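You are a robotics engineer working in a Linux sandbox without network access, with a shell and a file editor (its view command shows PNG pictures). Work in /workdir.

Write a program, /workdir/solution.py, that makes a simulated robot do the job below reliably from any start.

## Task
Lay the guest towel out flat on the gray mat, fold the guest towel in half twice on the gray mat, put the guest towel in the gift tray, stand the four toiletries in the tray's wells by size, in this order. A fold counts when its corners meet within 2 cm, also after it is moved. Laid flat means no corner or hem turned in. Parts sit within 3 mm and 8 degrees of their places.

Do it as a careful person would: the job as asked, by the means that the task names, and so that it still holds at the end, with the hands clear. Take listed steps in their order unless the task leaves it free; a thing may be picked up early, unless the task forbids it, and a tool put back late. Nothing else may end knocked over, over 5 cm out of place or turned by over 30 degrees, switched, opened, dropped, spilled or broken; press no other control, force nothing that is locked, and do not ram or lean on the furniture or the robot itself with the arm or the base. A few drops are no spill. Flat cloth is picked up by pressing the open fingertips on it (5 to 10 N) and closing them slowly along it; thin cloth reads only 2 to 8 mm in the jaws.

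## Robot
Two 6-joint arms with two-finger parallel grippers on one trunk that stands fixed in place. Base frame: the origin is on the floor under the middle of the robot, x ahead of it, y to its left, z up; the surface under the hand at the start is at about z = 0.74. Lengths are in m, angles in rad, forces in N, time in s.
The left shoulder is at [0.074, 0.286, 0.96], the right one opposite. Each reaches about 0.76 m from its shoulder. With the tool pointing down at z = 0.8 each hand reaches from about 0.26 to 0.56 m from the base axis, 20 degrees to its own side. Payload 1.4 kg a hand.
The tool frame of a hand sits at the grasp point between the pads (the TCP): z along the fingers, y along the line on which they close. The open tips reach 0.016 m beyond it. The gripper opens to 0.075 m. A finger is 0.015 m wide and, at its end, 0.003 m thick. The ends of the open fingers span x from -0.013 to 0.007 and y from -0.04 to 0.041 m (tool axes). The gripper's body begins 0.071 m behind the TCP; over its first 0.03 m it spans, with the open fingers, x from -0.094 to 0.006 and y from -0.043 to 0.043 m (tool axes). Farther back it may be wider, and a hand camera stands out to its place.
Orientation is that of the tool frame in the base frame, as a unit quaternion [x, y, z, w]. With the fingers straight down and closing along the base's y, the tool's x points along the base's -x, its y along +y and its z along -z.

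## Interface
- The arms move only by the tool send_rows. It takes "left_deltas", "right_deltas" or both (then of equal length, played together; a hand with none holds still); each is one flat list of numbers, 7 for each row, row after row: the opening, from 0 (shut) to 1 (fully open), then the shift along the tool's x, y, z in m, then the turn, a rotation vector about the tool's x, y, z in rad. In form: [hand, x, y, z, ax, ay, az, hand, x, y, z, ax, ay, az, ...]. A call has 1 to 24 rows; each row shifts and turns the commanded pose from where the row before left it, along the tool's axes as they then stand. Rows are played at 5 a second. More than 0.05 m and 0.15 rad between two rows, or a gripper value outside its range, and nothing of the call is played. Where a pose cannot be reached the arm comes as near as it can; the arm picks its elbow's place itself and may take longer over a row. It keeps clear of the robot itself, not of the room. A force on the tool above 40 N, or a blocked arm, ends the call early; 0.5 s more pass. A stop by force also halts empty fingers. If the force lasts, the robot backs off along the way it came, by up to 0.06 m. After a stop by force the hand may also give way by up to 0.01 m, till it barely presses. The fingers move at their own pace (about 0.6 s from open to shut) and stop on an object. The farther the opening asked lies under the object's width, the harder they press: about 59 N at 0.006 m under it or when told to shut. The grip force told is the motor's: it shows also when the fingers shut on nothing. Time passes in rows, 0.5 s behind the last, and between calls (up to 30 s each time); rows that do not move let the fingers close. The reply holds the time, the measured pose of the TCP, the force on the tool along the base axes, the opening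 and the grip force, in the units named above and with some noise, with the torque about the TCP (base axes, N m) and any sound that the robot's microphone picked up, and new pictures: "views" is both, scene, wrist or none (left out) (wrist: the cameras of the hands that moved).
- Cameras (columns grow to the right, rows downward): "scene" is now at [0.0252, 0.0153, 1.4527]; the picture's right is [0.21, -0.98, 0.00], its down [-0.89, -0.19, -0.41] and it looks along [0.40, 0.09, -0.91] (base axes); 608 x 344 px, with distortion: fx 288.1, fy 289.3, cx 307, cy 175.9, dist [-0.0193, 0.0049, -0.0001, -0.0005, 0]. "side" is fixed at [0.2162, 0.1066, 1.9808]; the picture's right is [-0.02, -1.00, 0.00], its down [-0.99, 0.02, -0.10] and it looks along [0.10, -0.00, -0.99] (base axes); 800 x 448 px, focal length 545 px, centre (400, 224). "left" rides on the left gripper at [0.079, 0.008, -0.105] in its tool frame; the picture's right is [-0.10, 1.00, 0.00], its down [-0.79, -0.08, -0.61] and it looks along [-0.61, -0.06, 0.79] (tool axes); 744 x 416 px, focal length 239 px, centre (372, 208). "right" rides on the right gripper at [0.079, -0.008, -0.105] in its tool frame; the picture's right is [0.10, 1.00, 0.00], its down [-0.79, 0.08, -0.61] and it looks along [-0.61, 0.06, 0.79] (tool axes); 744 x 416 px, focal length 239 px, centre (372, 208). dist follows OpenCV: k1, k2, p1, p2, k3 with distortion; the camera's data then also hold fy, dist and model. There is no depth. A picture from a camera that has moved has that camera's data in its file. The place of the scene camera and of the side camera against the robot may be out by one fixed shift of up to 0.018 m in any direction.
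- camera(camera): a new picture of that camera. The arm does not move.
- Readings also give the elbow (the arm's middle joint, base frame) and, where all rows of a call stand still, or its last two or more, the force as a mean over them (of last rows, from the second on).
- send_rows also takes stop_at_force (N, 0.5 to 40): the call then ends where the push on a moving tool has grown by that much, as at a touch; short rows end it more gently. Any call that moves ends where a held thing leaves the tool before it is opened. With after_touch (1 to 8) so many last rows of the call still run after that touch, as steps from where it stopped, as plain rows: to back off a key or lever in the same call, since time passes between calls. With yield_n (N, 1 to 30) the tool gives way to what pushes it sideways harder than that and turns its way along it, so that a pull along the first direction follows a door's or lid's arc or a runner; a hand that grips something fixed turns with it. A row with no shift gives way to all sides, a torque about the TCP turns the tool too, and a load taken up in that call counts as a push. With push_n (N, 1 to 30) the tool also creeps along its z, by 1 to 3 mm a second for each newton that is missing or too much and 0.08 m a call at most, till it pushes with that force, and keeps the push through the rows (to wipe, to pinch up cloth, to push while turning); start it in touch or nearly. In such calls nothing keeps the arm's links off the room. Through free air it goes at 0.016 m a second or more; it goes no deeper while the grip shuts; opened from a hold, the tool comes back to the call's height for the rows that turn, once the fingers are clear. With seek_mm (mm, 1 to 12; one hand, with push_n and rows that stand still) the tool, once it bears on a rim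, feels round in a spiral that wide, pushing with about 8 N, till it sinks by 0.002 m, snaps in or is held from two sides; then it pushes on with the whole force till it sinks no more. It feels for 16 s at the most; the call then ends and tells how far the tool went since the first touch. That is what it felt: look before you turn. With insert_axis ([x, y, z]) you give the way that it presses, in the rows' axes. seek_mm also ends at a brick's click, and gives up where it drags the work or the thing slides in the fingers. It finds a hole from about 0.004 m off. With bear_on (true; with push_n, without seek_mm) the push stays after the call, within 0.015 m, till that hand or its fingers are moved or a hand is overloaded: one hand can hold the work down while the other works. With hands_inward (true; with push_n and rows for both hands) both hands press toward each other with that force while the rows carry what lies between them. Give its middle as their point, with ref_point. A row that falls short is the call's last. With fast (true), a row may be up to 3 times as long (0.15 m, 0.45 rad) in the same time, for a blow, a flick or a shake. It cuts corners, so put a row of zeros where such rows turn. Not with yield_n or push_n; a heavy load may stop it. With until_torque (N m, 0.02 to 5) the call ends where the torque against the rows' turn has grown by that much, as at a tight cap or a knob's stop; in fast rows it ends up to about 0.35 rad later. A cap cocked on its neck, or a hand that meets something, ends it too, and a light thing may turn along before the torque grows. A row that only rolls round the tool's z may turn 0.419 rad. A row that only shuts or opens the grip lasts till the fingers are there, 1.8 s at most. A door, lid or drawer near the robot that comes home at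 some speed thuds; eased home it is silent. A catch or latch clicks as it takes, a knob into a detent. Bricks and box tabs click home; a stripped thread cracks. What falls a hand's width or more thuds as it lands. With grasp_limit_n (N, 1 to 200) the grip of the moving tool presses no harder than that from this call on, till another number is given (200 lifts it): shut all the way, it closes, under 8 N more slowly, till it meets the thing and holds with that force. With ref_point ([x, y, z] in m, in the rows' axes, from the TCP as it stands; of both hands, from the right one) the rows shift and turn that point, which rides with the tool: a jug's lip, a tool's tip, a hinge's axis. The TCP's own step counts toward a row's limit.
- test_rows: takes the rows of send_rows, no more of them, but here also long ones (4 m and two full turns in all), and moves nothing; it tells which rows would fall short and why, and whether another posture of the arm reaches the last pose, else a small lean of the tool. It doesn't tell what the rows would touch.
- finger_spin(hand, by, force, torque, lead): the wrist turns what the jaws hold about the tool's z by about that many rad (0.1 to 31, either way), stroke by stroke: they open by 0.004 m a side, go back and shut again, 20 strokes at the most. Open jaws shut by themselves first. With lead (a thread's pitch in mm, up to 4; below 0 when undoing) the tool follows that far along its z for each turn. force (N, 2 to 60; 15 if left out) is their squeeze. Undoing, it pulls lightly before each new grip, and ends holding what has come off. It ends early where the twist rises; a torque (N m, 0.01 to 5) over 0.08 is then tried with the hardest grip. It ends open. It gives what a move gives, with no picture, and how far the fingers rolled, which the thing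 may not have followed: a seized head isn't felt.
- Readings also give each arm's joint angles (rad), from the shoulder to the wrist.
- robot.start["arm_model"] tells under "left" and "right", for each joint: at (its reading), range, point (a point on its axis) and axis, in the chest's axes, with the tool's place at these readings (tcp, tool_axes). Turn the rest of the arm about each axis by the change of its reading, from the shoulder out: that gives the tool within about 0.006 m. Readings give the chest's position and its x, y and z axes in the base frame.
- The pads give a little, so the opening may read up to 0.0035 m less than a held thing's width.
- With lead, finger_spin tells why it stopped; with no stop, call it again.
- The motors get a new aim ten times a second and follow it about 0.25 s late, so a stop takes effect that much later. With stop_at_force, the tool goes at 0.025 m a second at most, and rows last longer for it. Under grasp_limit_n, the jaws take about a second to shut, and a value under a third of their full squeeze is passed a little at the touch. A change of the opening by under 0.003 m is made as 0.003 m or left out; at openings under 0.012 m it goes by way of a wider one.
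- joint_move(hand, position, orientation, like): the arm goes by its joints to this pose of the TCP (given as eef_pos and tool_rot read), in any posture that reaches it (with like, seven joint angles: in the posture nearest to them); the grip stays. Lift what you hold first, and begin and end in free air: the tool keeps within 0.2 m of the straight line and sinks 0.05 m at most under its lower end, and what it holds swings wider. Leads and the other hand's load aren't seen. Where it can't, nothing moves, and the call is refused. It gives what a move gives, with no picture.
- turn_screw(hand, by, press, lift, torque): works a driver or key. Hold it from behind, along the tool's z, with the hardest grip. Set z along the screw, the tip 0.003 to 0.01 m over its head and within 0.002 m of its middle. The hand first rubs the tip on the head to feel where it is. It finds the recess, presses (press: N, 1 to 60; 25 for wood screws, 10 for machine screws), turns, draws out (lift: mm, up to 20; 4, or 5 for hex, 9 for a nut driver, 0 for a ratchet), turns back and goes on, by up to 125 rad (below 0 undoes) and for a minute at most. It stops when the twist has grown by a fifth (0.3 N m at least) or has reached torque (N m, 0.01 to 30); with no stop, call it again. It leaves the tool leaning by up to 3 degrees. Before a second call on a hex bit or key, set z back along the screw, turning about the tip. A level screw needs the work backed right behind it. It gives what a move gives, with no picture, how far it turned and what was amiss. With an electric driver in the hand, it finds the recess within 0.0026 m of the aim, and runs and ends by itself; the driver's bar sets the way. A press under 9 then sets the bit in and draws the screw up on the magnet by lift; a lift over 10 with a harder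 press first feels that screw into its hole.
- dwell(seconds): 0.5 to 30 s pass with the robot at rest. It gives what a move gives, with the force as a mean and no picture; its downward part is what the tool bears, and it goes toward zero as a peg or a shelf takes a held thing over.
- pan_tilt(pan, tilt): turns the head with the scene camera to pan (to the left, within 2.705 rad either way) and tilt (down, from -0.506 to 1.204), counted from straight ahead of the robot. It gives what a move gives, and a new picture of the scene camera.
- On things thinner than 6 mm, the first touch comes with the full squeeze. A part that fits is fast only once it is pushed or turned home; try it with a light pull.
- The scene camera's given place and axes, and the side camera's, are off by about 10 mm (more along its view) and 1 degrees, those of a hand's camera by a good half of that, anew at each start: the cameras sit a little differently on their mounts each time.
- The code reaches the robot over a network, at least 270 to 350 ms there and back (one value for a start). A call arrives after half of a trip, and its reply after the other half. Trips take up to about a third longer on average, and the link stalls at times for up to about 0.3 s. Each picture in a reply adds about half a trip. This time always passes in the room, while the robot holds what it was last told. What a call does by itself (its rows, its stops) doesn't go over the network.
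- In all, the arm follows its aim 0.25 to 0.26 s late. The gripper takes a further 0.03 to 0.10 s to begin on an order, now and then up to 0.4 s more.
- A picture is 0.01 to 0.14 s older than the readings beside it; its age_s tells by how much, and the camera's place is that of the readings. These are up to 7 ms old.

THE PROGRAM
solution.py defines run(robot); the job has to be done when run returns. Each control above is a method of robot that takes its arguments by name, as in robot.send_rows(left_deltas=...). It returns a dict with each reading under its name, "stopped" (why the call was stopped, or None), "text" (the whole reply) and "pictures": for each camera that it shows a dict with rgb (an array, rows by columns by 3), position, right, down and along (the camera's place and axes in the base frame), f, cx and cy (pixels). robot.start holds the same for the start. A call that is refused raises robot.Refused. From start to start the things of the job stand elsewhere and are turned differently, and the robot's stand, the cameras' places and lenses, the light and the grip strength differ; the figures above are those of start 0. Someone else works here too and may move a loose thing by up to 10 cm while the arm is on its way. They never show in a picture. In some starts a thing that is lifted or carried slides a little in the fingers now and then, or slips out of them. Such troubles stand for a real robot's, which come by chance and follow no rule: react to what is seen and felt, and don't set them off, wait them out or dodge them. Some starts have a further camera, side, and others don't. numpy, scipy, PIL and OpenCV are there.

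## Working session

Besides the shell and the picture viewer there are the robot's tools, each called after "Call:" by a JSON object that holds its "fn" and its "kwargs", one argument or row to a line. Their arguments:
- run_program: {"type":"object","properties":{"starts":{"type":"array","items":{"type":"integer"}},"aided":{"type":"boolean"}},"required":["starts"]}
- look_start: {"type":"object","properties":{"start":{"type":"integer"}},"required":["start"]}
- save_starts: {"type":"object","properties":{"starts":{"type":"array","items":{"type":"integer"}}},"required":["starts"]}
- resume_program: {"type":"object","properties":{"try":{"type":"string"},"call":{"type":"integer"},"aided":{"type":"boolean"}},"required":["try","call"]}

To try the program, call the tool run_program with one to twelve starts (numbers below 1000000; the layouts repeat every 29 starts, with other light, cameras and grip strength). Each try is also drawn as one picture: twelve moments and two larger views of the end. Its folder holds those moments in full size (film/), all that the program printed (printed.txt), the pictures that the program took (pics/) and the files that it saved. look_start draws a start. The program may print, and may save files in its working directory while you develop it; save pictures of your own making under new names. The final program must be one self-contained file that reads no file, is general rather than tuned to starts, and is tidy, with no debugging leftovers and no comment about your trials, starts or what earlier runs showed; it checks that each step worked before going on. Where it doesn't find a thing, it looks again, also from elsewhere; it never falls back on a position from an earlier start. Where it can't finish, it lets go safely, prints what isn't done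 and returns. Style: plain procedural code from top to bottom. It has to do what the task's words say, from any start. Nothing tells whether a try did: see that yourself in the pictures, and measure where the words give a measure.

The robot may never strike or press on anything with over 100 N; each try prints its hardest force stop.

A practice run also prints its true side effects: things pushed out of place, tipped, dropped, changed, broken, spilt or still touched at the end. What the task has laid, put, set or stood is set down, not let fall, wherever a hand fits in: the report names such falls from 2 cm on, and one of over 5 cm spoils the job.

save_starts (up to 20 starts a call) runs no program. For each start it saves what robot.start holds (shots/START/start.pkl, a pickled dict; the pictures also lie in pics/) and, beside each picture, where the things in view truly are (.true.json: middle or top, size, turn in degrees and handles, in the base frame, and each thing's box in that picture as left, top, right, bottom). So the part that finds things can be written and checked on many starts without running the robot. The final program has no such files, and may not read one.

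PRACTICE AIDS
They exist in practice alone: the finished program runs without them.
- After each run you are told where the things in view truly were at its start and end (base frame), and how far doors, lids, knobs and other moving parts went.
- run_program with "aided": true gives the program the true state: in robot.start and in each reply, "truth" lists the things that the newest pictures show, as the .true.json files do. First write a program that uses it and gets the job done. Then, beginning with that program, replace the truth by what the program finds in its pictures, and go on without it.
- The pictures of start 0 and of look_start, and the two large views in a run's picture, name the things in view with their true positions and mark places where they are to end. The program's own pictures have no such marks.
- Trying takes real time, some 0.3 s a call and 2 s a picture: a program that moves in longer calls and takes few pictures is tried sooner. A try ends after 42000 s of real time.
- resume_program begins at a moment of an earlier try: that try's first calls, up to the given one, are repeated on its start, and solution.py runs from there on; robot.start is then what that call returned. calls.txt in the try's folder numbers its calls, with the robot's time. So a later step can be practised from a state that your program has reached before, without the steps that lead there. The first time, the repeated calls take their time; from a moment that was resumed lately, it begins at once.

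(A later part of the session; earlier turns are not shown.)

```bash
cd /workdir; cat src/h_cloth.py
```

```text
# ---------------------------------------------------------------- gripping cloth

DEPTH, INSET, LAYER, SLANT = 0.026, 0.02, 0.0036, 0.75
TURNS = np.stack(np.meshgrid(np.linspace(-1, 1, 9), np.arange(-18, 19) * 0.05, [0, 0.2, 0.45]), -1).reshape(-1, 3)


def clamp(edge_at, inward, side, depth=DEPTH, layers=1, play=0.3, floor=MAT_TOP):
    """A grip on an edge: one fingertip pins the cloth, on this side of the yaw, and the other scoops the edge up."""
    rise = LAYER * layers
    return dict(spot=edge_at + inward * depth, inward=inward, side=side, depth=depth, layers=layers, rise=rise, floor=floor,
                yaw=heading(inward) - side * np.pi / 2, tilt=0.0, play=play, kind="clamp", jaw=min(depth + 0.01 + 0.6 * rise, JAW))


def landing(edge_at, inward, side, depth=DEPTH, layers=1, floor=MAT_TOP, play=0.3):
    """A grip as it sets its edge down: only the pinning fingertip touches."""
    return {**clamp(edge_at, inward, side, depth, layers, play, floor), "kind": "landing"}


def peel(edge_at, inward, side, depth, floor, slope):
    """A clamp on the top layer alone, which lies at a floor's height; its scooping finger keeps over the layers below."""
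    return {**clamp(edge_at, inward, side, depth, 1, 0.2, floor), "kind": "peel", "slope": slope}


def clamp_pose(grip, jaw, yaw, tilt, lean):
    """The fingertips' middle and the hand's angles when a grip has closed to this opening."""
    cant = np.arcsin(grip["rise"] / max(jaw, 0.008 + 1.1 * grip["rise"]))
    cant = {"landing": -0.12, "peel": grip.get("slope")}.get(grip["kind"], cant) - lean
    place = grip["spot"] - grip["side"] * left_of(ray(yaw)) * jaw * np.cos(cant)[..., None] / 2
    height = grip["floor"] + grip["rise"] - jaw * np.sin(cant) / 2 + 0.005 * np.abs(np.sin(tilt))
    return at(place, height), np.stack([yaw, grip["side"] * cant, tilt], -1)


def clamp_step(grip, jaw, shift, rows=1):
    tip, angles = clamp_pose(grip, max(jaw, 0.004 + grip["rise"]), *grip["turn"])
    return tip_step(tip + shift, grip_axes(angles), jaw, rows)


def fit_turn(hand, grip):
    """Choose the yaw, tilt and lean that reach and room allow for a grip; returns their cost."""
    def lack_of(turns):
        lack = 0.0
        for jaw in (grip["jaw"], 0.004 + grip["rise"]):
            tip, angles = clamp_pose(grip, jaw, *turns.T)
            axes = grip_axes(angles)
            pressed = tip - axes[..., 2] * TIP - UP * 0.006
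            lack = lack + shortfall(hand, tip, axes, jaw) + np.maximum(0.5 - reach_margin(hand, pressed, axes) / 0.09, 0)
        return lack
    changes = TURNS[(TURNS[:, 2] == 0) | (grip["kind"] == "landing")] * [grip["play"], 1, 1] - [0, grip["tilt"], 0]
    options = changes + [grip["yaw"], grip["tilt"], 0]
    grip["turn"], cost = cheapest(options, length(changes * [2, 1, 0.8]), lack_of)
    return cost


def holding(hand, least=0.0008):
    return state["jaw"][hand] == 0 and grip_width(hand) > least


def press(hand, force, rows):
    """Let the fingertips sink till they bear on what is under them."""
    down = {"insert_axis": (-state["aim"][hand][1][2]).tolist()} if abs(aimed_angles(hand)[2]) > 0.15 else {}
    move({hand: [step(rows=rows)]}, push_n=force, **down)


def take(grips, rim):
    """Grip the cloth where it lies as the rim tells, with a second try; returns whether the hands hold it."""
    for least in (0.0022, 0.0012):
        if max(fit_turn(h, grip) for h, grip in grips.items()) > 14:
            return False
        poses = {h: clamp_pose(grip, grip["jaw"], *grip["turn"]) for h, grip in grips.items()}
        if not travel({h: (tip + UP * 0.06, angles) for h, (tip, angles) in poses.items()}, JAW, "wrist"):
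            return False
        shifts, over, closing = {}, {}, {}
        for hand, grip in grips.items():
            stack = grip["floor"] + grip["rise"] - ground(grip["spot"])
            shifts[hand] = drift(seen(hand), rim, grip["spot"], 0.06 + 4 * stack, grip["floor"] + grip["rise"])
            log("drift", hand, shifts[hand], grip["turn"], grip["spot"])
            if shifts[hand] is None:
                return False
            over[hand] = clamp_step(grip, grip["jaw"], at(shifts[hand], 0.007 + 0.65 * stack), 3)
        if not move({h: [leg] for h, leg in over.items()}):
            return False
        settle({h: leg[:2] for h, leg in over.items()}, 0.002, 2)
        for hand, grip in grips.items():
            press(hand, 6.5, 8 + int((grip["floor"] + grip["rise"] - ground(grip["spot"])) / 0.004))
            tip, angles = poses[hand]
            log("down", hand, fingertip(hand) - tip - at(shifts[hand], 0.0), grip_angles(measured(hand)[1]), state["reply"][hand + "_ft_force"])
            sunk = aimed_tip(hand) - tip + at(-0.008 * ray(angles[0]) * np.sin(angles[2]), 0.001 - 0.002 * ramp(length(tip[:2] - arm_base(hand)), 0.22, 0.32))
            closing[hand] = [clamp_step(grip, jaw, sunk) for jaw in np.arange(grip["jaw"], 0.0085 + grip["rise"], -0.004)]
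            closing[hand] += [clamp_step(grip, 0.0, sunk + UP * 0.0003 * k) for k in range(4)]
        move({h: legs[:-4] for h, legs in closing.items()})
        move({h: legs[-4:] for h, legs in closing.items()}, views=DEV_VIEWS)
        for hand, grip in grips.items():
            if state["jaw"][hand] > 0 or state["reply"][hand + "_finger_force"] < 25:
                move({hand: [step(jaw=0.0), step(rows=2)]})
                log("squeeze", state["reply"][hand + "_finger_force"])
            log("closed", hand, fingertip(hand) - clamp_pose(grip, 0.004 + grip["rise"], *grip["turn"])[0] - at(shifts[hand], 0.0), grip_width(hand), state["reply"][hand + "_ft_force"])
            if holding(hand, least):
                grip["spot"] = grip["spot"] + shifts[hand]
            else:
                move({hand: [step(jaw=grip["jaw"], rows=4)]})
        grips = {h: grip for h, grip in grips.items() if not holding(h)}
        if not grips:
            return True
    return False


def carry(tracks, speed=0.035, views=None):
    """Lead gripping hands along their tracks (fingertip place and wished angles); returns whether they still hold."""
    paths, before = {h: [] for h in tracks}, {h: (aimed_tip(h), aimed_angles(h)) for h in tracks}
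    for stops in zip(*tracks.values()):
        after = {h: (tip, unwound(h, tip, wish)) for h, (tip, wish) in zip(tracks, stops)}
        count = 1 + int(max(length(after[h][0] - before[h][0]) for h in tracks) / (2.01 * speed + 0.02))
        for hand in tracks:
            paths[hand] += [air_step(hand, *(a + (b - a) * k / count for a, b in zip(before[hand], after[hand])))
                            for k in range(1, count + 1)]
        before = after
    return move(paths, speed, views) and all(holding(h) for h in tracks)


def hover(grip, back, height, cant):
    """A track's stop over a grip's place, so far toward the cloth's body, with the fingers leaning that way."""
    yaw, tilt, lean = grip["turn"]
    return at(grip["spot"] + grip["inward"] * back, grip["floor"] + height), (yaw, grip["side"] * (cant - 1.5 * lean), tilt)


def laying(grip, hang, drag):
    """The track that brushes hanging cloth down, so that it lies flat behind its edge when that has come to a grip's place."""
    stops = [(hang + drag + 0.01, hang + 0.04, 0.15), (hang + drag - 0.025, hang, 0.25),
             (hang + drag - 0.08, hang - 0.045, 0.3), (0.025, 0.028 + grip["rise"], 0.3)]
    return [hover(grip, *stop) for stop in stops]


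def steady_tilt(hand, grip, track_of):
    """Give a grip the tilt that also serves the track that goes with it; returns what the two cost."""
    fit_turn(hand, grip)
    grip["tilt"] = grip["turn"][1]
    for tip, (yaw, cant, _) in track_of(grip):
        grip["tilt"] = eased(hand, tip, (yaw, cant, grip["tilt"]), 0.008)[0][2]
    cost = fit_turn(hand, grip)
    return cost + 0.5 * abs(grip["turn"][1]) + max(eased(hand, tip, wish, 0.008)[1] for tip, wish in track_of(grip))


def poise(grips, height=0.012):
    """Bring the held edges to rest so high over their places, in the posture in which they are set down."""
    over = {h: clamp_step(grip, 0.0, UP * height, 2) for h, grip in grips.items()}
    move({h: [leg] for h, leg in over.items()})
    settle({h: leg[:2] for h, leg in over.items()})


def set_down(grips, height=0.012, brush=0.0):
    """From their poise: pin the held edges, let them unroll, brush over them so far, and lift the hands off."""
    paths = {}
    for hand, grip in grips.items():
        (aim_p, aim_R), (p, R, _, _) = state["aim"][hand], clamp_step(grip, 0.0, UP * height)
        log("set", hand, measured(hand)[0] - p, grip["spot"], grip["turn"])
        off, twist = aim_p - p - UP * 0.002, aim_R @ R.T
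        legs = [clamp_step(grip, 0.0, off, 4)]
        legs += [clamp_step(grip, jaw, off) for jaw in np.linspace(0.008 + grip["rise"], grip["jaw"], 8)]
        legs += [clamp_step(grip, grip["jaw"], off + UP * z, 2) for z in (0.0, 0.015)]
        tip, angles = clamp_pose(grip, grip["jaw"], *grip["turn"])
        tip = tip + off - at(grip["inward"] * brush, 0.0)
        paths[hand] = [step(p, twist @ R, jaw, rows) for p, R, jaw, rows in legs]
        paths[hand] += [air_step(hand, tip + UP * z, angles, grip["jaw"], rows) for z, rows in ((0.015, 1 + int(brush / 0.01)), (0.03, 2), (0.07, 2))]
    if state.get("fine"):
        move({h: path[:10] for h, path in paths.items()}, views=DEV_VIEWS); tw("opened")
        paths = {h: path[10:] for h, path in paths.items()}
    move(paths)


def slip_out(grips, height=0.012):
    """From their poise: lower the held edges with the fingers aslant, open them a little, and draw them out from under the cloth."""
    paths = {}
    for hand, grip in grips.items():
        off = aimed_tip(hand) - clamp_pose(grip, 0.004 + grip["rise"], *grip["turn"])[0] - UP * height
        yaw, tilt, _ = grip["turn"]
        rest = grip["floor"] + 0.6 * (grip["floor"] - ground(grip["spot"])) + 0.002
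        paths[hand] = []
        for out, up, jaw, rows in ((0.0, 0.015, 0.0, 5), (0.0, 0.0, 0.0, 4), (0.0, 0.0, 0.016 + grip["rise"], 3),
                                   (grip["depth"], 0.002, 0.016 + grip["rise"], 7), (grip["depth"] + 0.015, 0.012, 0.03, 2), (grip["depth"] + 0.02, 0.07, 0.04, 2)):
            lower = at(grip["spot"] - grip["inward"] * (out + grip["rise"]), rest + up) + off
            tip = lower + (at(grip["inward"], 0.0) * np.cos(SLANT) + UP * np.sin(SLANT)) * max(jaw, grip["rise"]) / 2
            paths[hand].append(air_step(hand, tip, (yaw, grip["side"] * SLANT, tilt), jaw, rows))
    move({h: path[:3] for h, path in paths.items()}, views=DEV_VIEWS); tw("opened")
    move({h: path[3:] for h, path in paths.items()})


def let_go():
    """Trail whatever cloth the hands hold down onto the mat, and open them."""
    held = [h for h in HANDS if holding(h) and aimed_tip(h)[2] > 0.82]
    stops = {h: [(0.14, SIDE[h] * (0.15 if len(held) > 1 else -0.03), 0.95), (0.02, SIDE[h] * 0.15, 0.77)] for h in held}
    if held:
        carry({h: [(at(from_frame(stop[:2], state["place"]), stop[2]), aimed_angles(h) * [1, 0, 0]) for stop in stops[h]] for h in held})
    for hand in HANDS:
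        if state["jaw"][hand] == 0:
            move({hand: [air_step(hand, aimed_tip(hand) + UP * z, aimed_angles(hand), 0.04, 3) for z in (0.0, 0.06)]})


# ---------------------------------------------------------------- laying the towel flat

def room_around(points):
    """How far these places on the mat are from all that stands on it."""
    return np.min([box_distance(in_frame(points, pose), half) - rounding for pose, half, rounding, _ in state["solids"].values()], 0)


def hem_clamp(place, hand):
    return clamp(from_frame([0.0, SIDE[hand] * (LONG / 2 - INSET)], place), ray(place[2]), -1)


def work_place():
    """Where the flat towel lies best for both hands: the middle of its near hem, and the heading across it."""
    mat, options = state["mat"], []
    near = max(0.014 - MAT[0], 0.255 - mat[0])
    for v in np.arange(-0.15, MAT[1] - LONG / 2 - 0.02, 0.01):
        place = np.append(from_frame([near, v], mat), mat[2])
        room = room_around(from_frame(box_points([0, -LONG / 2, 0], [SHORT, LONG / 2, 0], (9, 9, 1))[:, :2], place)).min()
        if room > 0.025 and len(options) < 8:
            far = turned_over(hem_clamp(place, "right"), from_frame([SHORT / 2 + 0.022, -LONG / 2], place), -left_of(ray(mat[2])), INSET + 0.01, DEPTH)
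            cost = fit_turn("right", hem_clamp(place, "right")) + fit_turn("right", far)
            cost += fit_turn("left", clamp(from_frame([0.09, -LONG / 2], place), left_of(ray(mat[2])), 1, 0.035, 2, 0.15))
            options.append((cost - 8 * min(room, 0.045) + 2 * v, place))
    log("place", [(round(float(c), 2), round(float(p[1]), 3)) for c, p in options])
    return min(options, key=lambda option: option[0])[1] if options else None


def corner_clamp(tip, onward, side, inset=INSET):
    """A grip on the hem that runs on from a tip, or on the one that runs back from it."""
    along = tip["on"] if onward else tip["back"]
    return {**clamp(tip["at"] + along * inset, left_of(along) * (1 if onward else -1), side, play=0.45), "inset": inset}


def free_corner(rim, shown):
    """A grip for the left hand on what looks most like a free corner."""
    options = []
    for tip in tips(rim, shown):
        for side in (1, -1):
            grip = corner_clamp(tip, False, side)
            looks = 0.8 * abs(tip["angle"] - 1.57) - 8 * length(tip["at"] - rim.mean(0)) + 3 * tip["at"][0]
            options.append((looks + 0.3 * fit_turn("left", grip) + 0.3 * (side > 0), grip))
    cost, grip = min(options, key=lambda option: option[0], default=(np.inf, None))
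    return grip if cost < 1.5 else None


def anchor_for(middle):
    """Where a swung corner is best put down: well away from the heap, on its near right, and handy for the right hand."""
    place = state["place"]
    spots = from_frame(plan_grid(0.015, (0.0, -LONG / 2 - 0.06), (0.11, 0.0)).reshape(-1, 2), place)
    far, room = length(spots - middle), room_around(spots)
    cost = 6 * np.abs(spots[:, 0] - middle[0] + 0.09) + 30 * np.maximum(0.295 - far, 0) + 1.5 * np.maximum(far - 0.32, 0)
    cost += 15 * np.maximum(0.045 - room, 0) + 10 * (room < 0.025) + 6 * np.maximum(length(spots - arm_base("right")) - 0.54, 0)
    best = np.argsort(cost)[:8]
    cost = cost[best] + [0.6 * fit_turn("right", clamp(spot + [0.0, INSET], ray(place[2]), -1)) for spot in spots[best]]
    return np.append(spots[best[cost.argmin()]], place[2] + 0.2)


def swing(grip, middle, low):
    """Open the heap by the held corner, which ends within the right hand's reach; returns where, or None.

    Low, the corner peels the heap open over its far side; otherwise the towel is hung up and trailed out."""
    top = from_frame([0.13, LONG / 2 + 0.05], state["place"])
    anchor = anchor_for(middle if low else top)
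    end = landing(from_frame([INSET, 0.0], anchor), left_of(ray(anchor[2])), -grip["side"], play=0.9)
    log("anchor", anchor, anchor[:2] - middle, fit_turn("left", end), end["turn"])
    start, first = aimed_tip("left")[:2], aimed_angles("left") * [1, 0, 0]
    last = unwound("left", end["spot"], [end["turn"][0], 0, 0])
    if low:
        out, over = middle[0] + 0.09, min(anchor[1], middle[1] - 0.28)
        stops = [((start + [out, start[1] - 0.03]) / 2, 0.075, 0.2), ([out, start[1] - 0.04], 0.1, 0.4),
                 ([out - 0.01, (start[1] + over) / 2 - 0.03], 0.1, 0.6), ([out - 0.04, over], 0.1, 0.8),
                 (from_frame([0.05, -0.005], anchor), 0.08, 1.0)]
    else:
        stops = [((start + top) / 2, 0.2, 0.3), (top, 0.32, 1.0)]
        stops += [(top + (end["spot"] - top) * run, z, 1.0) for run, z in ((0.05, 0.31), (0.2, 0.26), (0.5, 0.16), (0.8, 0.07))]
    track = [(at(xy, CLOTH_TOP + z), first + (last - first) * turned) for xy, z, turned in [(start, 0.035, 0.0)] + stops]
    if not carry({"left": track + [hover(end, 0.01, 0.025, 0.2)]}, 0.03):
        return None
    move({"left": [clamp_step(end, 0.0, UP * 0.012, 3)]})
    set_down({"left": end})
    return anchor[:2]


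def hem_pairs(rim, shown, corner):
    """Pairs of the rim's tips, in the rim's order, each with a doubt that they end a long hem.

    Where a corner is known to lie, its hems may still be gathered into pleats."""
    found, pairs = tips(rim, shown), []

    def run(a, b):
        return (b["index"] - a["index"]) % len(rim) * 0.002

    def short_hem(a, b):
        square = max(a["angle"], b["angle"]) < 1.95
        return square and 0.2 < length(b["at"] - a["at"]) < SHORT + 0.01 and 0.225 < run(a, b) < SHORT + 0.028 and bow(rim, a["at"], b["at"]) < 0.03
    for a in found:
        for b in found:
            chord = b["at"] - a["at"]
            known = corner is not None and min(length(tip["at"] - corner) for tip in (a, b)) < 0.07
            if 0.13 < length(chord) < LONG + 0.07 and run(a, b) < 0.5 and (known or not short_hem(a, b)):
                beside = any(short_hem(c, a) or short_hem(b, c) for c in found)
                doubt = 4 * sum(max(tip["angle"] - 1.85, 0) for tip in (a, b)) - 0.7 * beside + (-0.5 if known else 0.9 * (corner is not None))
                doubt += (3 if known else 6 if beside else 20) * max(0.3 - run(a, b), 0)
                doubt += 12 * max(run(a, b) - 0.41, 0) + 15 * max(length(chord) - LONG, 0)
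                doubt += 4 * (1 - max(a["on"] @ unit(chord), -b["back"] @ unit(chord)))
                doubt += sum(4 * max(2.1 - c["angle"], 0) for c in found if 0 < run(a, c) < run(a, b))
                bulge = ((a["at"] - np.roll(rim, -a["index"], 0)[:int(run(a, b) / 0.002)]) @ left_of(unit(chord))).max()
                pairs.append((doubt + 25 * max(bulge - 0.05, 0), a, b))
    return pairs


def long_hem(rim, shown, corner, far_doubt):
    """Grips for both hands on what looks like the corners of a long hem, or None."""
    pairs = [(doubt + far_doubt * (b["at"][1] > a["at"][1]), a, b) for doubt, a, b in hem_pairs(rim, shown, corner)]
    for doubt, a, b in sorted(pairs, key=lambda pair: pair[0])[:4]:
        near = b["at"][1] < a["at"][1]
        clean = bow(rim, a["at"], b["at"]) < 0.025 and length(a["at"] - b["at"]) > LONG - 0.04
        grips = {}
        for hand, tip in (("right", b if near else a), ("left", a if near else b)):
            inset = 0.045 if clean and (tip["angle"] < 1.62 or hand == "right") else INSET
            grips[hand] = corner_clamp(tip, tip is a, -1 if near else 1, inset)
        cost = sum(fit_turn(h, grip) for h, grip in grips.items())
        log("pair", true_pair(a["at"], b["at"]), round(doubt, 2), round(cost, 2), length(a["at"] - b["at"]), [g["inset"] for g in grips.values()], a["angle"], b["angle"])
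        if doubt < 1.5 and cost < 10:
            return grips
    return None


def take_both(grips, rim):
    """Grip a hem with both hands; where its ends lie close, the right one first draws its end out of the left one's way."""
    apart = grips["right"]["spot"] - grips["left"]["spot"]
    if length(apart) > 0.25:
        return take(grips, rim)
    if not take({"right": grips["right"]}, rim):
        return False
    tip, angles = aimed_tip("right"), aimed_angles("right") * [1, 0, 1]
    aside = tip[:2] + unit(unit(apart) + [0, -1]) * (0.265 - length(apart))
    return carry({"right": [(tip + UP * 0.04, angles), (at(aside, 0.84), angles)]}, 0.03) and take({"left": grips["left"]}, rim)


def spread(held):
    """With a long hem in both hands: hang the towel, draw the hem taut, and lay the towel down toward the robot."""
    place, hang, lifts = state["place"], SHORT - DEPTH, {}
    sideways = {h: SIDE[h] * (LONG / 2 - grip["inset"] - 0.001) for h, grip in held.items()}
    for hand, grip in held.items():
        start, first = aimed_tip(hand), aimed_angles(hand) * [1, 0, 1]
        top, wish = from_frame([0.1, sideways[hand] - SIDE[hand] * 0.018], place), np.array([place[2] + np.pi / 2, 0, first[2]])
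        lifts[hand] = [(at(start[:2] + (top - start[:2]) * run - grip["inward"] * back, max(MAT_TOP + z, start[2])), first + (wish - first) * run)
                       for run, back, z in ((0.0, 0.01, 0.025), (0.4, 0.035, 0.07), (0.8, 0.02, 0.18), (1, 0.0, 0.29), (1, 0.0, 0.29))]
    if not carry(lifts, 0.035, DEV_SCENE):
        return False
    for slack in (0.018, 0.009, 0.0):
        if slack < 0.018:
            move({h: [air_step(h, at(from_frame([0.1, sideways[h] - SIDE[h] * slack], place), lift[-1][0][2]), lift[-1][1], rows=2), step()]
                  for h, lift in lifts.items()})
        lacking = sideways["left"] - sideways["right"] - 2 * slack - length(fingertip("left") - fingertip("right"))
        log("stretch", slack, lacking)
        if lacking > 0.014:
            sideways = {h: sideways[h] - SIDE[h] * (slack + lacking / 2 - 0.003) for h in HANDS}
            break
    tw("hung1")
    grips = {h: landing(from_frame([0.0, sideways[h]], place), ray(place[2]), -1) for h in HANDS}
    for drag in (0.05, 0.035, 0.02, 0.005):
        costs = [steady_tilt(h, grip, lambda grip: laying(grip, hang, drag)) for h, grip in grips.items()]
        if max(costs) < 10:
            break
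    log("spread", lacking, drag, costs, [g["turn"] for g in grips.values()])
    tracks = {h: laying(grip, hang, drag) for h, grip in grips.items()}
    if not carry({h: track[:1] * 4 + track[1:] for h, track in tracks.items()}, 0.028):
        return False
    poise(grips)
    set_down(grips)
    return True


def lay_flat():
    """Open the towel out until it lies flat; returns its rim, or None."""
    spreads, swings, corner = 0, 0, None
    for _ in range(20):
        park(HANDS)
        rim, shown = towel_outline()
        if rim is None:
            continue
        tw("look")
        uneven, opened = unevenness(rim, shown, np.array([SHORT, LONG])), area(rim) / (LONG * SHORT)
        log("uneven", uneven, opened)
        if uneven.max() < 1:
            return rim
        if dev_late(): return None
        promising = opened > 0.68 + 0.04 * spreads or corner is not None
        grips = long_hem(rim, shown, corner, 1.5 if swings == 1 and not spreads else 0.5) if promising and spreads < 4 else None
        if grips:
            done = take_both(grips, rim) and spread(grips)
            spreads, corner = spreads + 1, None if done or spreads else corner
            if not done and holding("left") and not holding("right") and aimed_tip("left")[2] > 0.82:
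                log("LOST")
                move({"right": [step(jaw=0.04)]})
                park(["right"])
                corner, spreads = swing(grips["left"], rim.mean(0), False), 0
        else:
            grip = free_corner(rim, shown)
            corner = swing(grip, rim.mean(0), not swings) if grip and take({"left": grip}, rim) else None
            done = corner is not None
            spreads, swings = 0, swings + done
        if not done:
            log("MISS")
            let_go()
    return None
```

```bash
cd /workdir; cat src/i_fold.py src/l_main.py src/dev.py src/x12.py
```

```text
# ---------------------------------------------------------------- folding

POISE = 0.028


def laid_on(corner, target, inward, outward, side, inset, flap, layers, floor):
    """A grip as it lays its corner on a target near the corner below; so much cloth unrolls from the fingers."""
    end = landing(target - outward * inset, inward, side, flap, layers, floor)
    return {**end, "corner": corner, "outward": outward}


def turned_over(grip, corner, outward, inset, flap):
    """The grip as it lays its edge, turned over, on a corner that lies below."""
    end = laid_on(corner, corner, -grip["inward"], outward, -grip["side"], inset, flap, grip["layers"], MAT_TOP + grip["rise"])
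    return {**end, "tilt": grip["tilt"], "jaw": grip["jaw"] + 0.015}


def follow_corners(ends, limit):
    """Shift the edges' places with the corners below them, as the hand cameras have just seen these."""
    for hand, end in ends.items():
        level = end["floor"] + 0.5 * (end["floor"] - ground(end["spot"])) - 0.002
        corner = corner_near(seen(hand), end["corner"], -end["inward"], end["outward"], level)
        log("far", hand, end["corner"], corner, (fingertip(hand)[:2] - (end["corner"] if corner is None else corner)) @ end["inward"], fingertip(hand)[2] - MAT_TOP)
        if corner is not None and length(corner - end["corner"]) < limit:
            end.update(spot=end["spot"] + corner - end["corner"], corner=corner)
    tw("hover")


def lay_on(ends, stops, brush, first=0.05, rounds=3):
    """Line the held edges up with the corners below while the layers still slide on each other, then set them straight down."""
    follow_corners(ends, first)
    for hand, end in ends.items():
        fit_turn(hand, end)
    for stop in stops:
        if not carry({h: [hover(end, *stop)] * 3 for h, end in ends.items()}, 0.015, "wrist"):
            return False
        follow_corners(ends, 0.018)
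    move({h: [clamp_step(end, 0.0, UP * POISE, 3)] for h, end in ends.items()})
    for k in range(rounds):
        goals = {h: clamp_step(end, 0.0, UP * POISE)[:2] for h, end in ends.items()}
        off = {h: goal for h, goal in goals.items() if not k or length(goal[0] - measured(h)[0]) > 0.003}
        if not off or not correct(off, "wrist"):
            break
        follow_corners({h: ends[h] for h in off}, 0.018)
    if brush is None:
        slip_out(ends, POISE)
    else:
        set_down(ends, POISE, brush)
    return True


def first_fold(rim):
    """Lift the near hem, which draws the far one within reach, and lay it on that.

    The upper layer is laid a little to the left: it will be the inner one of the second fold, and has less far to go."""
    near_left, near_right, far_right, far_left = corners_of(rim)
    along = unit(near_left - near_right)
    ahead, grips, ends = -left_of(along), {}, {}

    def track_of(grip):
        return [hover(grip, *stop) for stop in ((0.0, 0.03, 0.3), (-0.02, 0.15, 0.2), (0.0, 0.11, 0.0), (0.04, 0.075, -0.3))]
    for hand, corner in (("right", near_right), ("left", near_left)):
        grips[hand] = clamp(corner - SIDE[hand] * along * V["inset"], ahead, -1, play=0.15)
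        steady_tilt(hand, grips[hand], track_of)
    if not take(grips, rim) or not carry({h: track_of(grip) + track_of(grip)[-1:] for h, grip in grips.items()}, 0.025, "wrist"):
        return False
    for hand, grip in grips.items():
        outward = SIDE[hand] * along
        ends[hand] = turned_over(grip, grip["spot"] + ahead * 0.135 + outward * V["inset"], outward, V["inset"] - 0.003 - SIDE[hand] * V["glide"], 0.038)
    return lay_on(ends, ((0.034, 0.042, 0.3), (0.006, 0.058, 0.1)), 0.035)


def mend_first_fold(rim, corners):
    """Take upper corners again and lay them anew; each hand's entry holds its upper and its lower corner."""
    near_left, near_right, far_right, far_left = corners_of(rim)
    along = unit(far_left - far_right)
    inward, grips, ends = left_of(along), {}, {}
    for hand, (upper, lower) in corners.items():
        outward = SIDE[hand] * along
        grips[hand] = peel(upper - outward * V["inset"], inward, 1, DEPTH, MAT_TOP + LAYER, V["slope2"])
        ends[hand] = laid_on(lower, lower + along * V["glide"], inward, outward, 1, V["inset"] - 0.003, 0.036, 1, MAT_TOP + LAYER)
        ends[hand]["jaw"] = grips[hand]["jaw"] + 0.015
    if not take(grips, rim):
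        return False
    tw("peeled")
    if not carry({h: [hover(grip, *stop) for stop in ((0.004, 0.02, 0.1), (0.02, 0.045, 0.1), (0.02, 0.045, 0.1))] for h, grip in grips.items()}, 0.015, "wrist"):
        return False
    for hand, end in ends.items():
        end["tilt"] = grips[hand]["turn"][1]
    return lay_on(ends, ((0.006, 0.058, 0.1),), 0.035, 0.025)


def second_fold(rim):
    """Lay the strip's right end on its left one."""
    near_left, near_right, far_right, far_left = corners_of(rim)
    along = unit(far_left - far_right)
    grip = clamp(far_right + unit(near_right - far_right) * V["from2"], along, 1, V["depth2"], 2, play=0.15)
    span = length(far_left - far_right) - grip["depth"]

    def track_of(grip):
        return [hover(grip, *stop) for stop in ((0.012, 0.035, 0.5), (0.06, 0.045, 0.4), (0.45 * span, 0.06, 0.0), (span - 0.095, 0.06, -0.35))]
    log("fold2", steady_tilt("left", grip, track_of))
    if not take({"left": grip}, rim) or not carry({"left": track_of(grip) + track_of(grip)[-1:]}, 0.025, "wrist"):
        return False
    end = turned_over(grip, far_left, -left_of(along), V["from2"] - 0.003, grip["depth"] + (0.02 if V["brush2"] else 0.012))
    return lay_on({"left": end}, ((0.004, 0.06, 0.1),), V["brush2"])


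def mend_packet(rim, pose, top, target, outer, layers):
    """Take the top layers' corner, which lies askew of the others, and lay it on a target; outer is the corner that the others make."""
    options, floor = [], ground(pose[:2]) + LAYER * (4 - layers)
    for inward, outward in ((-ray(pose[2]), -left_of(ray(pose[2]))), (left_of(ray(pose[2])), ray(pose[2]))):
        for hand in HANDS:
            for side in (1, -1):
                grip = {**peel(top - outward * V["inset"], inward, side, DEPTH + 0.006 * (layers - 1), floor, V["slope4"] + 0.08 * (layers - 1)), "layers": layers, "rise": LAYER * layers}
                options.append((fit_turn(hand, grip) + 60 * np.clip((target - top) @ inward, -0.03, 0.01), hand, grip, outward))
    cost, hand, grip, outward = min(options, key=lambda option: option[0])
    log("mend", hand, cost, grip["inward"], grip["side"], grip["turn"], target - top, layers)
    if not take({hand: grip}, rim):
        return False
    tw("peeled")
    if not carry({hand: [hover(grip, *stop) for stop in ((0.002, 0.015, 0.1), (0.004, 0.03, 0.1), (0.004, 0.03, 0.1))]}, 0.015, "wrist"):
        return False
    end = laid_on(outer, target, grip["inward"], outward, grip["side"], V["inset"] - 0.003, grip["depth"] + 0.006, layers, floor)
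    return lay_on({hand: {**end, "tilt": grip["turn"][1], "jaw": grip["jaw"] + 0.01}}, (), 0.03, 0.02, 1)


def packet_grip(make, pose, half, how, **rest):
    """A grip on the folded towel near its stack of corners; its frame's x runs to the open end, and the corners lie to the right."""
    edge, aside, depth, side = how
    spot, inward = ([half[0], -aside], pose[2] + np.pi) if edge == "end" else ([aside, -half[1]], pose[2] + np.pi / 2)
    return make(from_frame(spot, pose), ray(inward), side, depth, 4, play=0.1, **rest)


def hang_of(half, how):
    return 2 * half[0 if how[0] == "end" else 1] - how[2] - 0.01


def into_tray(half, how):
    """The grip as it sets the folded towel down in the middle of the tray's compartment, the towel's pose there, and what that costs."""
    options = []
    for lie in state["tray"][2] + np.array([0.5, -0.5]) * np.pi:
        pose = np.append(from_frame(COMPARTMENT, state["tray"]), lie)
        end = packet_grip(landing, pose, half, how, floor=FLOOR)
        roll = abs(wrap(end["yaw"] - bearing("left", end["spot"])))
        options.append((steady_tilt("left", end, lambda end: laying(end, hang_of(half, how), V["drag"])) + 0.3 * roll, end, pose))
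    log("into", [(round(c, 2), l["turn"], l["spot"]) for c, l, _ in options])
    return min(options, key=lambda option: option[0])


def carry_packet(rim, pose, half, how, end):
    """Hang the folded towel up by all its layers near the corners, which keeps these together, and lay it down as the end grip tells."""
    grip, hang = {**packet_grip(clamp, pose, half, how), "tilt": end["turn"][1]}, hang_of(half, how)
    if not take({"left": grip}, rim):
        return False
    tw("nipped")
    track = laying(end, hang, V["drag"])
    (top, wish), far = track[0], length(end["spot"] - grip["spot"]) > 0.1
    high = max(solid[3] for solid in state["solids"].values()) * far + hang + 0.035
    high = max(high, top[2])
    lift = [hover(grip, *stop) for stop in ((0.005, 0.04, 0.6), (0.25 * hang, 0.7 * hang, 0.4), (0.7 * hang, hang + 0.02, 0.2), (0.8 * hang, high - MAT_TOP, 0.0))]
    if not carry({"left": lift}, 0.03):
        return False
    first = aimed_angles("left")
    places = sweep("left", aimed_tip("left"), at(top, high), 4)
    if far and not carry({"left": [(place, first + (unwound("left", top, wish) - first) * k / 4) for k, place in enumerate(places)]}, 0.04):
        return False
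    if not carry({"left": track[:1] * 4}, 0.03, DEV_BOTH):
        return False
    tw("over4")
    if not carry({"left": track}, 0.022):
        return False
    move({"left": [clamp_step(end, 0.0, UP * 0.012, 3)]})
    set_down({"left": end}, 0.012, V["brush3"])
    return True


# ---------------------------------------------------------------- the job

def look_around():
    """Learn how the robot stands, and where mat, tray, board and toiletries are; returns whether all of them showed."""
    if not any(survey() and state["tray"] is not None for _ in range(3)):
        return False
    note_tray(state["tray"])
    for view in other_views():
        board = find_board(view, state["tray"])
        if board is not None:
            state["solids"]["board"] = board, BOARD_HALF, 0.0, BOARD_TOP
            break
    take_stock(set())
    return True

# ---- DEV
import os, pickle, time as _time
np.set_printoptions(precision=4,suppress=True,linewidth=200)
def startno(): return int(os.getcwd().split('start')[-1].split('_')[0])
def log(*a):
    with open('log.txt','a') as f: print(f"[{state['reply']['time_s']:.0f}]" if state else '',*a,file=f)
class Spy:
    def __init__(s,robot):
        os.makedirs('pics',exist_ok=True); s.r=robot; s.start=robot.start; s.Refused=robot.Refused; s.seen=set(os.listdir('pics')); s.n=0; s.t0=_time.time(); s.truth=robot.start.get('truth'); s.known={}; s.note(s.truth)
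        s.rec('start',{},robot.start,sorted(f for f in s.seen if f.endswith('png')))
    def note(s,t):
        for th in (t if isinstance(t,list) else t['things']) if t else []:
            if 'centre' in th: s.known[th['name']]=th
    def rec(s,name,kw,r,files):
        d={k:v for k,v in r.items() if k!='pictures'}
        d['pictures']={c:{k:v for k,v in p.items() if k!='rgb'} for c,p in (r.get('pictures') or {}).items()}
        with open('trace.pkl','ab') as f: pickle.dump(dict(n=s.n,call=name,kw=kw,reply=d,files=files,real=_time.time()-s.t0,aim=dict(state.get('aim',{})),mount=dict(state.get('mount',{})),st={k:state.get(k) for k in ('error','head','cast','mat','mount','tray','solids','things')}),f)
    def __getattr__(s,name):
        fn=getattr(s.r,name)
        def call(**kw):
            r=fn(**kw); s.n+=1
            now=set(os.listdir('pics')); files=sorted(f for f in now-s.seen if f.endswith('png')); s.seen=now
            s.rec(name,kw,r,files)
            if r.get('truth'): s.truth=r['truth']; s.note(s.truth)
            hs=[h for h in HANDS if h+'_deltas' in kw]
            with open('log.txt','a') as f:
                print(f"  #{s.n} t={r.get('time_s')} real={_time.time()-s.t0:.0f} {name}",{k:(len(v)//7 if 'deltas' in k else v) for k,v in kw.items()},
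                  *[f"{h[0]} {r[h+'_eef_pos']} F{r[h+'_ft_force']} w{r[h+'_grip_width']} g{r[h+'_finger_force']}" for h in hs if h+'_eef_pos' in r],(r.get('stopped') or '')[:90],['NOTE '+l[:170] for l in r['text'].split('\n') if 'out of reach' in l or 'leant' in l or 'sound' in l or 'thud' in l] or '',files,file=f)
            return r
        return call
def true_thing(name): return state['robot'].known.get(name)
def tw(tag=''):
    T=true_thing('guest towel')
    if T is None: log(tag,'no towel'); return state.get('T')
    c=np.array(T['own_corners']); state['T']=c
    log(tag,'TOWEL',c.tolist(),'open',T['lies_open'],'top',T['top_z'],'edges',np.round(np.linalg.norm(c-np.roll(c,-1,0),axis=1),3),'diag',np.round(np.linalg.norm(c[:2]-c[2:],axis=1),3))
    return c
def truth_solids():
    t,b=true_thing('gift tray'),true_thing('black prep board')
    if t: state['tray']=np.array([*t['centre'][:2],np.radians(t['yaw'])]); state['solids'].update(tray_solids(state['tray']))
    state['solids']['board']=(np.array([*b['centre'][:2],np.radians(b['yaw']+90)]) if b else state['mat']+[-0.01,-0.28,0],BOARD_HALF,0,BOARD_TOP)
    for k in ['hand cream pot','bath salts tube','rose oil vial','balm stick']:
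        t=true_thing(k)
        if t: state['solids'][k]=(np.array([*t['centre'][:2],0]),np.zeros(2),max(t['size'][:2])/2,t['foot_top_z'][1])
def next_job():
    import json,fcntl
    with open('/workdir/tmp/queue.json','r+') as f:
        fcntl.flock(f,fcntl.LOCK_EX); q=json.load(f); job=q.pop(0); f.seek(0); f.truncate(); json.dump(q,f)
    return job
def restore(run):
    t=state['reply']['time_s']; tr=[]
    with open(f'/workdir/runs/{run}/trace.pkl','rb') as f:
        while True:
            try: tr.append(pickle.load(f))
            except EOFError: break
    k=min(range(len(tr)-1),key=lambda k:abs((tr[k]['reply'].get('time_s') or -9)-t))
    state.update({a:b for a,b in tr[k+1]['st'].items() if b is not None}); state['aim']=tr[k+1]['aim']
    state['sent']={h:reading_for(h,*state['aim'][h]) for h in HANDS}
    state['jaw']={h:(0.0 if grip_width(h)<0.015 else min(grip_width(h),JAW)) for h in HANDS}
    for e in tr[:k+1]: state['robot'].note(e['reply'].get('truth'))
    log('restored',run,tr[k]['n'],t,tr[k]['reply']['time_s'])
def play(legs,**k):
    return move({h:[l[h] for l in legs] for h in legs[0]},**k)
NAMES={'pot':'hand cream pot','tube':'bath salts tube','vial':'rose oil vial','balm':'balm stick'}
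def off_truth(name,foot,axes):
    t=true_thing(NAMES[name])
    return 'no truth' if t is None else f"off {np.round((foot+axes[:,2]*TOILETRIES[name][4]/2-t['centre'])*1000,1)} tilt {np.degrees(np.arccos(min(axes[2,2],1))):.0f}/{t['tilt']}"
def truth_in_well(name):
    t,y=true_thing(NAMES[name]),true_thing('gift tray')
    if t is None or y is None: return 'no truth'
    return f"TRUE {np.round((t['centre'][:2]-from_frame([WELL_LINE,WELLS[name][0]],np.array([*y['centre'][:2],np.radians(y['yaw'])])))*1000,1)} z {t['foot_top_z'][0]} tilt {t['tilt']}"
def true_pair(a,b):
    if state.get('T') is None: return '??'
    return ''.join('ABCD'[d.argmin()] if d.min()<0.02 else '-' for d in [length(state['T'][:,:2]-p) for p in (a,b)])
def dev_late(): return state['reply']['time_s']>state.get('late',1e9)

DEV_VIEWS,DEV_SCENE,DEV_BOTH=None,None,'both'
def now(): return state['reply']['time_s']
def fake(): return 'fake' in os.getcwd()
def inspect(corners,z,tag,side=False):
    for name,out,up in [('top',0.03,0.17)]+[('side',0.15,0.15)]*side:
        goals={h:peek_pose(h,at(c+d*out,z+up),at(c-d*0.012,z)) for h,(c,d) in corners.items()}
        log('peek',{h:round(g[1],2) for h,g in goals.items()})
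        goals={h:g[0] for h,g in goals.items() if g[1]<10}
        if goals: travel(goals,JAW,'wrist'); tw(name+tag)
def after(tag,z):
    park(HANDS); rim,shown=towel_outline(z); return rim,tw(tag)
def look_packet(tag,heading_,order,tray=False):
    rim,c=after(tag,0.772 if tray else 0.757); pose,half=packet_pose(rim,heading_); log('packet',pose,half)
    return rim,pose,half,c[order][:,:2]
def peek_packet(pose,c,tray,side=False):
    d=unit(ray(pose[2])-left_of(ray(pose[2]))); z=(FLOOR if tray else MAT_TOP)+0.018; m=c.mean(0)
    hand=min(HANDS,key=lambda h:peek_pose(h,at(m+d*0.03,z+0.17),at(m-d*0.012,z))[1]+length(m-arm_base(h)))
    inspect({hand:(m,d)},z,'4',side)
def span(c): return length(c[:,None]-c).max()
def fix(rim,pose,half,c,order,tray,goes):
    for k in range(goes):
        e1=c[:3].mean(0)-c[3]; e2=c[:2].mean(0)-c[2:].mean(0)
        s1=span(np.vstack([c[:3],c[3]+e1])); s2=span(np.vstack([c[:2],c[2:]+e2])); n=1 if s1<s2+0.003 else 2
        if span(c)<V['good'] and not fake() or min(s1,s2)>span(c)-0.003 and not fake() or span(c)>0.075 and not fake() or now()>V['end']: break
        local=in_frame(c[:4-n],pose); outer=from_frame([local[:,0].max(),local[:,1].min()],pose); t=in_frame(c[4-n:],pose)
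        top=c[3] if n==1 else from_frame([t[:,0].max(),t[:,1].min()],pose)
        if not mend_packet(rim,pose,top,top+(e1 if n==1 else e2),outer,n): log('MISS'); let_go()
        rim,pose,half,c=look_packet('after mend%d'%n,pose[2],order,tray); peek_packet(pose,c,tray); 
    return rim,pose,half,c
def run(robot):
    global V,DEV_VIEWS
    n=startno(); robot=Spy(robot); begin(robot); v=n//29%12; state['late']=290
    E=lambda a:('end',a,0.05,-1); H=lambda a:('hem',a,0.045,1)
    V=dict(glide=0.016,inset=(0.011,0.02,0.011)[v%3],brush2=(0.04,None)[v%2],from2=0.03,depth2=0.035,slope2=(0.1,0.05,0.0)[v//4],slope4=(0.05,-0.06,-0.16)[v//2%3],
           drag=0.01,brush3=(0.04,0.0)[v//6],hows=[(E(0.01),H(0.0)),(H(0.035),E(0.025)),(E(0.025),H(0.035)),(H(0.0),E(0.01))][v%4],good=0.016,end=500); log(V)
    if fake(): survey(); truth_solids()
    else: log('survey',look_around(),state.get('mat'),state.get('tray'),true_thing('gift tray'),state['solids'].get('board'),true_thing('black prep board'))
    state['place']=work_place(); log('place',state['place'])
    rim=lay_flat()
    if rim is None: return
    log('FLAT'); state['fine']=True; DEV_VIEWS='wrist'
    if not first_fold(rim): return log('MISS')
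    rim,c=after('fold1',0.749); y=np.argsort(c[:,1]); R=y[:2][np.argsort(c[y[:2],2])]; L=y[2:][np.argsort(c[y[2:],2])]; order=[L[0],L[1],R[1],R[0]]
    if fake(): order=[3,3,2,2]
    for k in range(3):
        pairs={'left':(c[order[1],:2],c[order[0],:2]),'right':(c[order[2],:2],c[order[3],:2])}
        inspect({h:((u+l)/2,unit([1,SIDE[h]])) for h,(u,l) in pairs.items()},0.75,'2')
        bad={h:(u,l) for h,(u,l) in pairs.items() if length(u-l-[0,0.008])>(0.008 if k==0 else 0.011) or fake()}
        if not bad or k==2 or now()>V['end']-190: break
        if not mend_first_fold(rim,bad): log('MISS'); let_go()
        rim,c=after('mend1 '+' '.join(bad),0.749)
    if not second_fold(rim): return log('MISS')
    rim,pose,half,c=look_packet('fold2',np.pi/2,order); peek_packet(pose,c,False,True)
    rim,pose,half,c=fix(rim,pose,half,c,order,False,2 if now()<V['end']-170 else 1)
    if now()<V['end']-110 or fake():
        how=V['hows'][0]; log('op',how); end=packet_grip(landing,pose,half,how); steady_tilt('left',end,lambda e:laying(e,hang_of(half,how),V['drag']))
        if not carry_packet(rim,pose,half,how,end): log('MISS'); let_go()
        rim,pose,half,c=look_packet('after '+how[0],pose[2],order); peek_packet(pose,c,False)
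        if now()<V['end']-110: rim,pose,half,c=fix(rim,pose,half,c,order,False,1)
    if now()>V['end']: return
    how=V['hows'][1]; log('op',how); cost,end,goal=into_tray(half,how)
    if not carry_packet(rim,pose,half,how,end): return log('MISS')
    rim,pose,half,c=look_packet('after tray '+how[0],goal[2],order,True); log('lies',in_frame(pose,state['tray'])-COMPARTMENT,wrap(pose[2]-goal[2])); peek_packet(pose,c,True)
    fix(rim,pose,half,c,order,True,2)
```

```bash
cd /workdir; cat tools/f1.py tools/ev.py; ls runs | cut -c1-3 | uniq -c | tr '\n' ' '; for r in 016 018 019 024 025 026; do echo -n "$r: "; cat runs/${r}_*/log.txt | grep TOWEL | sed -E 's/^\[[0-9]+\] //; s/ TOWEL.*//' | sort | uniq -c | tr -s ' ' | tr '\n' ';'; echo; done
```

```text
# fold-1 table: upper minus lower corner (x, y, z in cm) after each event, and where the lower corners are
import sys,numpy as np
from ev import events,runs
for d in runs(sys.argv[1]):
    E=events(d); tags=[e[0] for e in E]
    if 'fold1' not in tags: continue
    c=E[tags.index('fold1')][1]; y=np.argsort(c[:,1]); R=y[:2][np.argsort(c[y[:2],2])]; L=y[2:][np.argsort(c[y[2:],2])]
    print(d.split('start')[-1],open(d+'/log.txt').readline()[4:int(sys.argv[3]) if len(sys.argv)>3 else 130].strip())
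    last=max(k for k,t in enumerate(tags) if t.startswith(('fold1','mend1')))
    for t,c,n,ts,top in E[tags.index('FLAT'):last+1]:
        if c is not None and t.split()[0] in sys.argv[2].split(','): print('   %-17s'%t,'   '.join('%s(%+.1f %+.1f %.1f) at %.1f %.1f'%(h,*(c[u]-c[lo]),*c[lo,:2]) for h,(lo,u) in (('L',L),('R',R))),'#%d t%d'%(n,ts))
# per-start event table: fold 1 (top - bottom per side), then the 4-corner stack after each step
import sys,re,glob,os,numpy as np
np.set_printoptions(precision=1,suppress=True,linewidth=200)
def events(d):
    out=[]; n=0
    for l in open(d+'/log.txt'):
        if l.startswith('  #'): n=int(l.split()[0][1:]); continue
        m=re.match(r'\[(\d+)\] ([\w ]+?) TOWEL (\[\[.*\]\]) open ([\d.]+) top ([\d.]+)',l)
        if m: out.append((m.group(2),np.array(eval(m.group(3)))*100,n,int(m.group(1)),float(m.group(5))))
        elif ' FLAT' in l or ' MISS' in l or '] op ' in l or '] far ' in l: out.append((l.split(' ',1)[1].strip(),None,n,0,0))
    return out
def runs(k): return sorted(glob.glob(f'/workdir/runs/{k}_start*'),key=lambda s:int(s.split('start')[-1]))
def span(c,k=2): return np.linalg.norm((c[:,None]-c)[...,:k],axis=-1).max()
if __name__=='__main__':
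  for d in runs(sys.argv[1]):
    E=events(d); tags=[e[0] for e in E]
    if 'fold1' not in tags: continue
    c=E[tags.index('fold1')][1]; y=np.argsort(c[:,1]); R=y[:2][np.argsort(c[y[:2],2])]; L=y[2:][np.argsort(c[y[2:],2])]
    print(d.split('start')[-1],open(d+'/log.txt').readline()[4:90].strip())
    if sys.argv[2]=='1':
        F=E[tags.index('FLAT'):tags.index('fold1')+1]; hov=[e[1] for e in F if e[0]=='hover'][-1]
        for h,(lo,u) in (('right',R),('left',L)):
            ws=[e[0].split()[-3:] for e in F if e[0].startswith('far '+h)]
            print('  ',h[0],'W/F',' '.join('%s/%.1f'%(w[0] if w[0]=='None' else '%.1f'%(float(w[0])*100),float(w[2])*100) for w in ws),'drag(%+.1f %+.1f)'%tuple([e[1] for e in F if e[0]=='pinned'][0][lo,:2]-hov[lo,:2]),' '.join('%s(%+.1f %+.1f %.1f)'%(e[0][:4],*(e[1][u]-e[1][lo])) for e in F if e[0] in('opened','lifted','patted')))
    else:
        order=[L[0],L[1],R[1],R[0]]; op=''
        for t,c,n,ts,top in E[tags.index('fold1')+1:]:
            if c is None: op=t; continue
            if t.split()[0] not in sys.argv[2].split(','): continue
            r=c[order]-[*c[:,:2].mean(0),74.13]
            print('   %-12s'%t,' '.join('(%+.1f %+.1f %.1f)'%(q[1],q[0],q[2]) for q in r),'span %.1f at %.1f %.1f top %.1f #%d'%(span(c),*c[:,:2].mean(0),top*100-74.13,n))
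      1 003       3 004      12 005      12 006       2 007      12 008       1 009       1 010       1 011       1 012       1 013       1 014      12 015      12 016      12 017      12 018      12 019       3 020       3 021      12 022      12 023      12 024      12 025      12 026 016:  1 arc; 1 fold1; 1 fold2; 1 hover; 1 hover2; 68 hung; 3 hung2; 1 hung4; 1 lifted; 1 lifted4; 12 look0; 12 look1; 8 look2; 1 moved; 6 opened; 6 over; 6 pinned; 67 trailed;
018:  5 arc; 7 fold1; 5 fold2; 14 hover; 5 hover2; 23 hung1; 23 hung2; 3 hung4; 3 lifted4; 12 look0; 12 look1; 12 look2; 12 look3; 7 look4; 2 look5; 1 look6; 3 moved; 15 opened; 57 over; 15 pinned; 12 seesaw; 11 shaken;
019:  4 arc; 10 fold1; 10 fold2; 20 hover; 4 hover2; 24 hung1; 6 lifted2; 12 lifted4; 12 look0; 12 look1; 12 look2; 11 look3; 5 look4; 1 look5; 12 moved; 32 opened; 72 over; 32 pinned;
024:  4 after b5; 1 after b7; 3 after b9; 3 after flat; 1 after scoop; 3 after v; 10 fold1; 8 fold2; 40 hover; 16 hover2; 22 hung1; 26 lifted; 8 lifted4; 52 look; 8 nipped; 26 opened; 18 patted; 26 pinned; 7 pushed;
025:  4 after all; 4 after tray; 4 fold1; 4 fold2; 43 hover; 29 hung1; 12 lifted; 4 lifted4; 77 look; 4 nipped; 12 opened; 4 over4; 12 pinned;
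026:  1 after end; 6 after mend1; 2 after tray end; 2 after tray hem; 9 fold1; 5 fold2; 118 hover; 22 hung1; 74 look; 3 mend1 left; 4 mend1 left right; 3 mend1 right; 5 nipped; 32 opened; 5 over4; 13 peeled; 1 side4; 19 top2; 13 top4;
```

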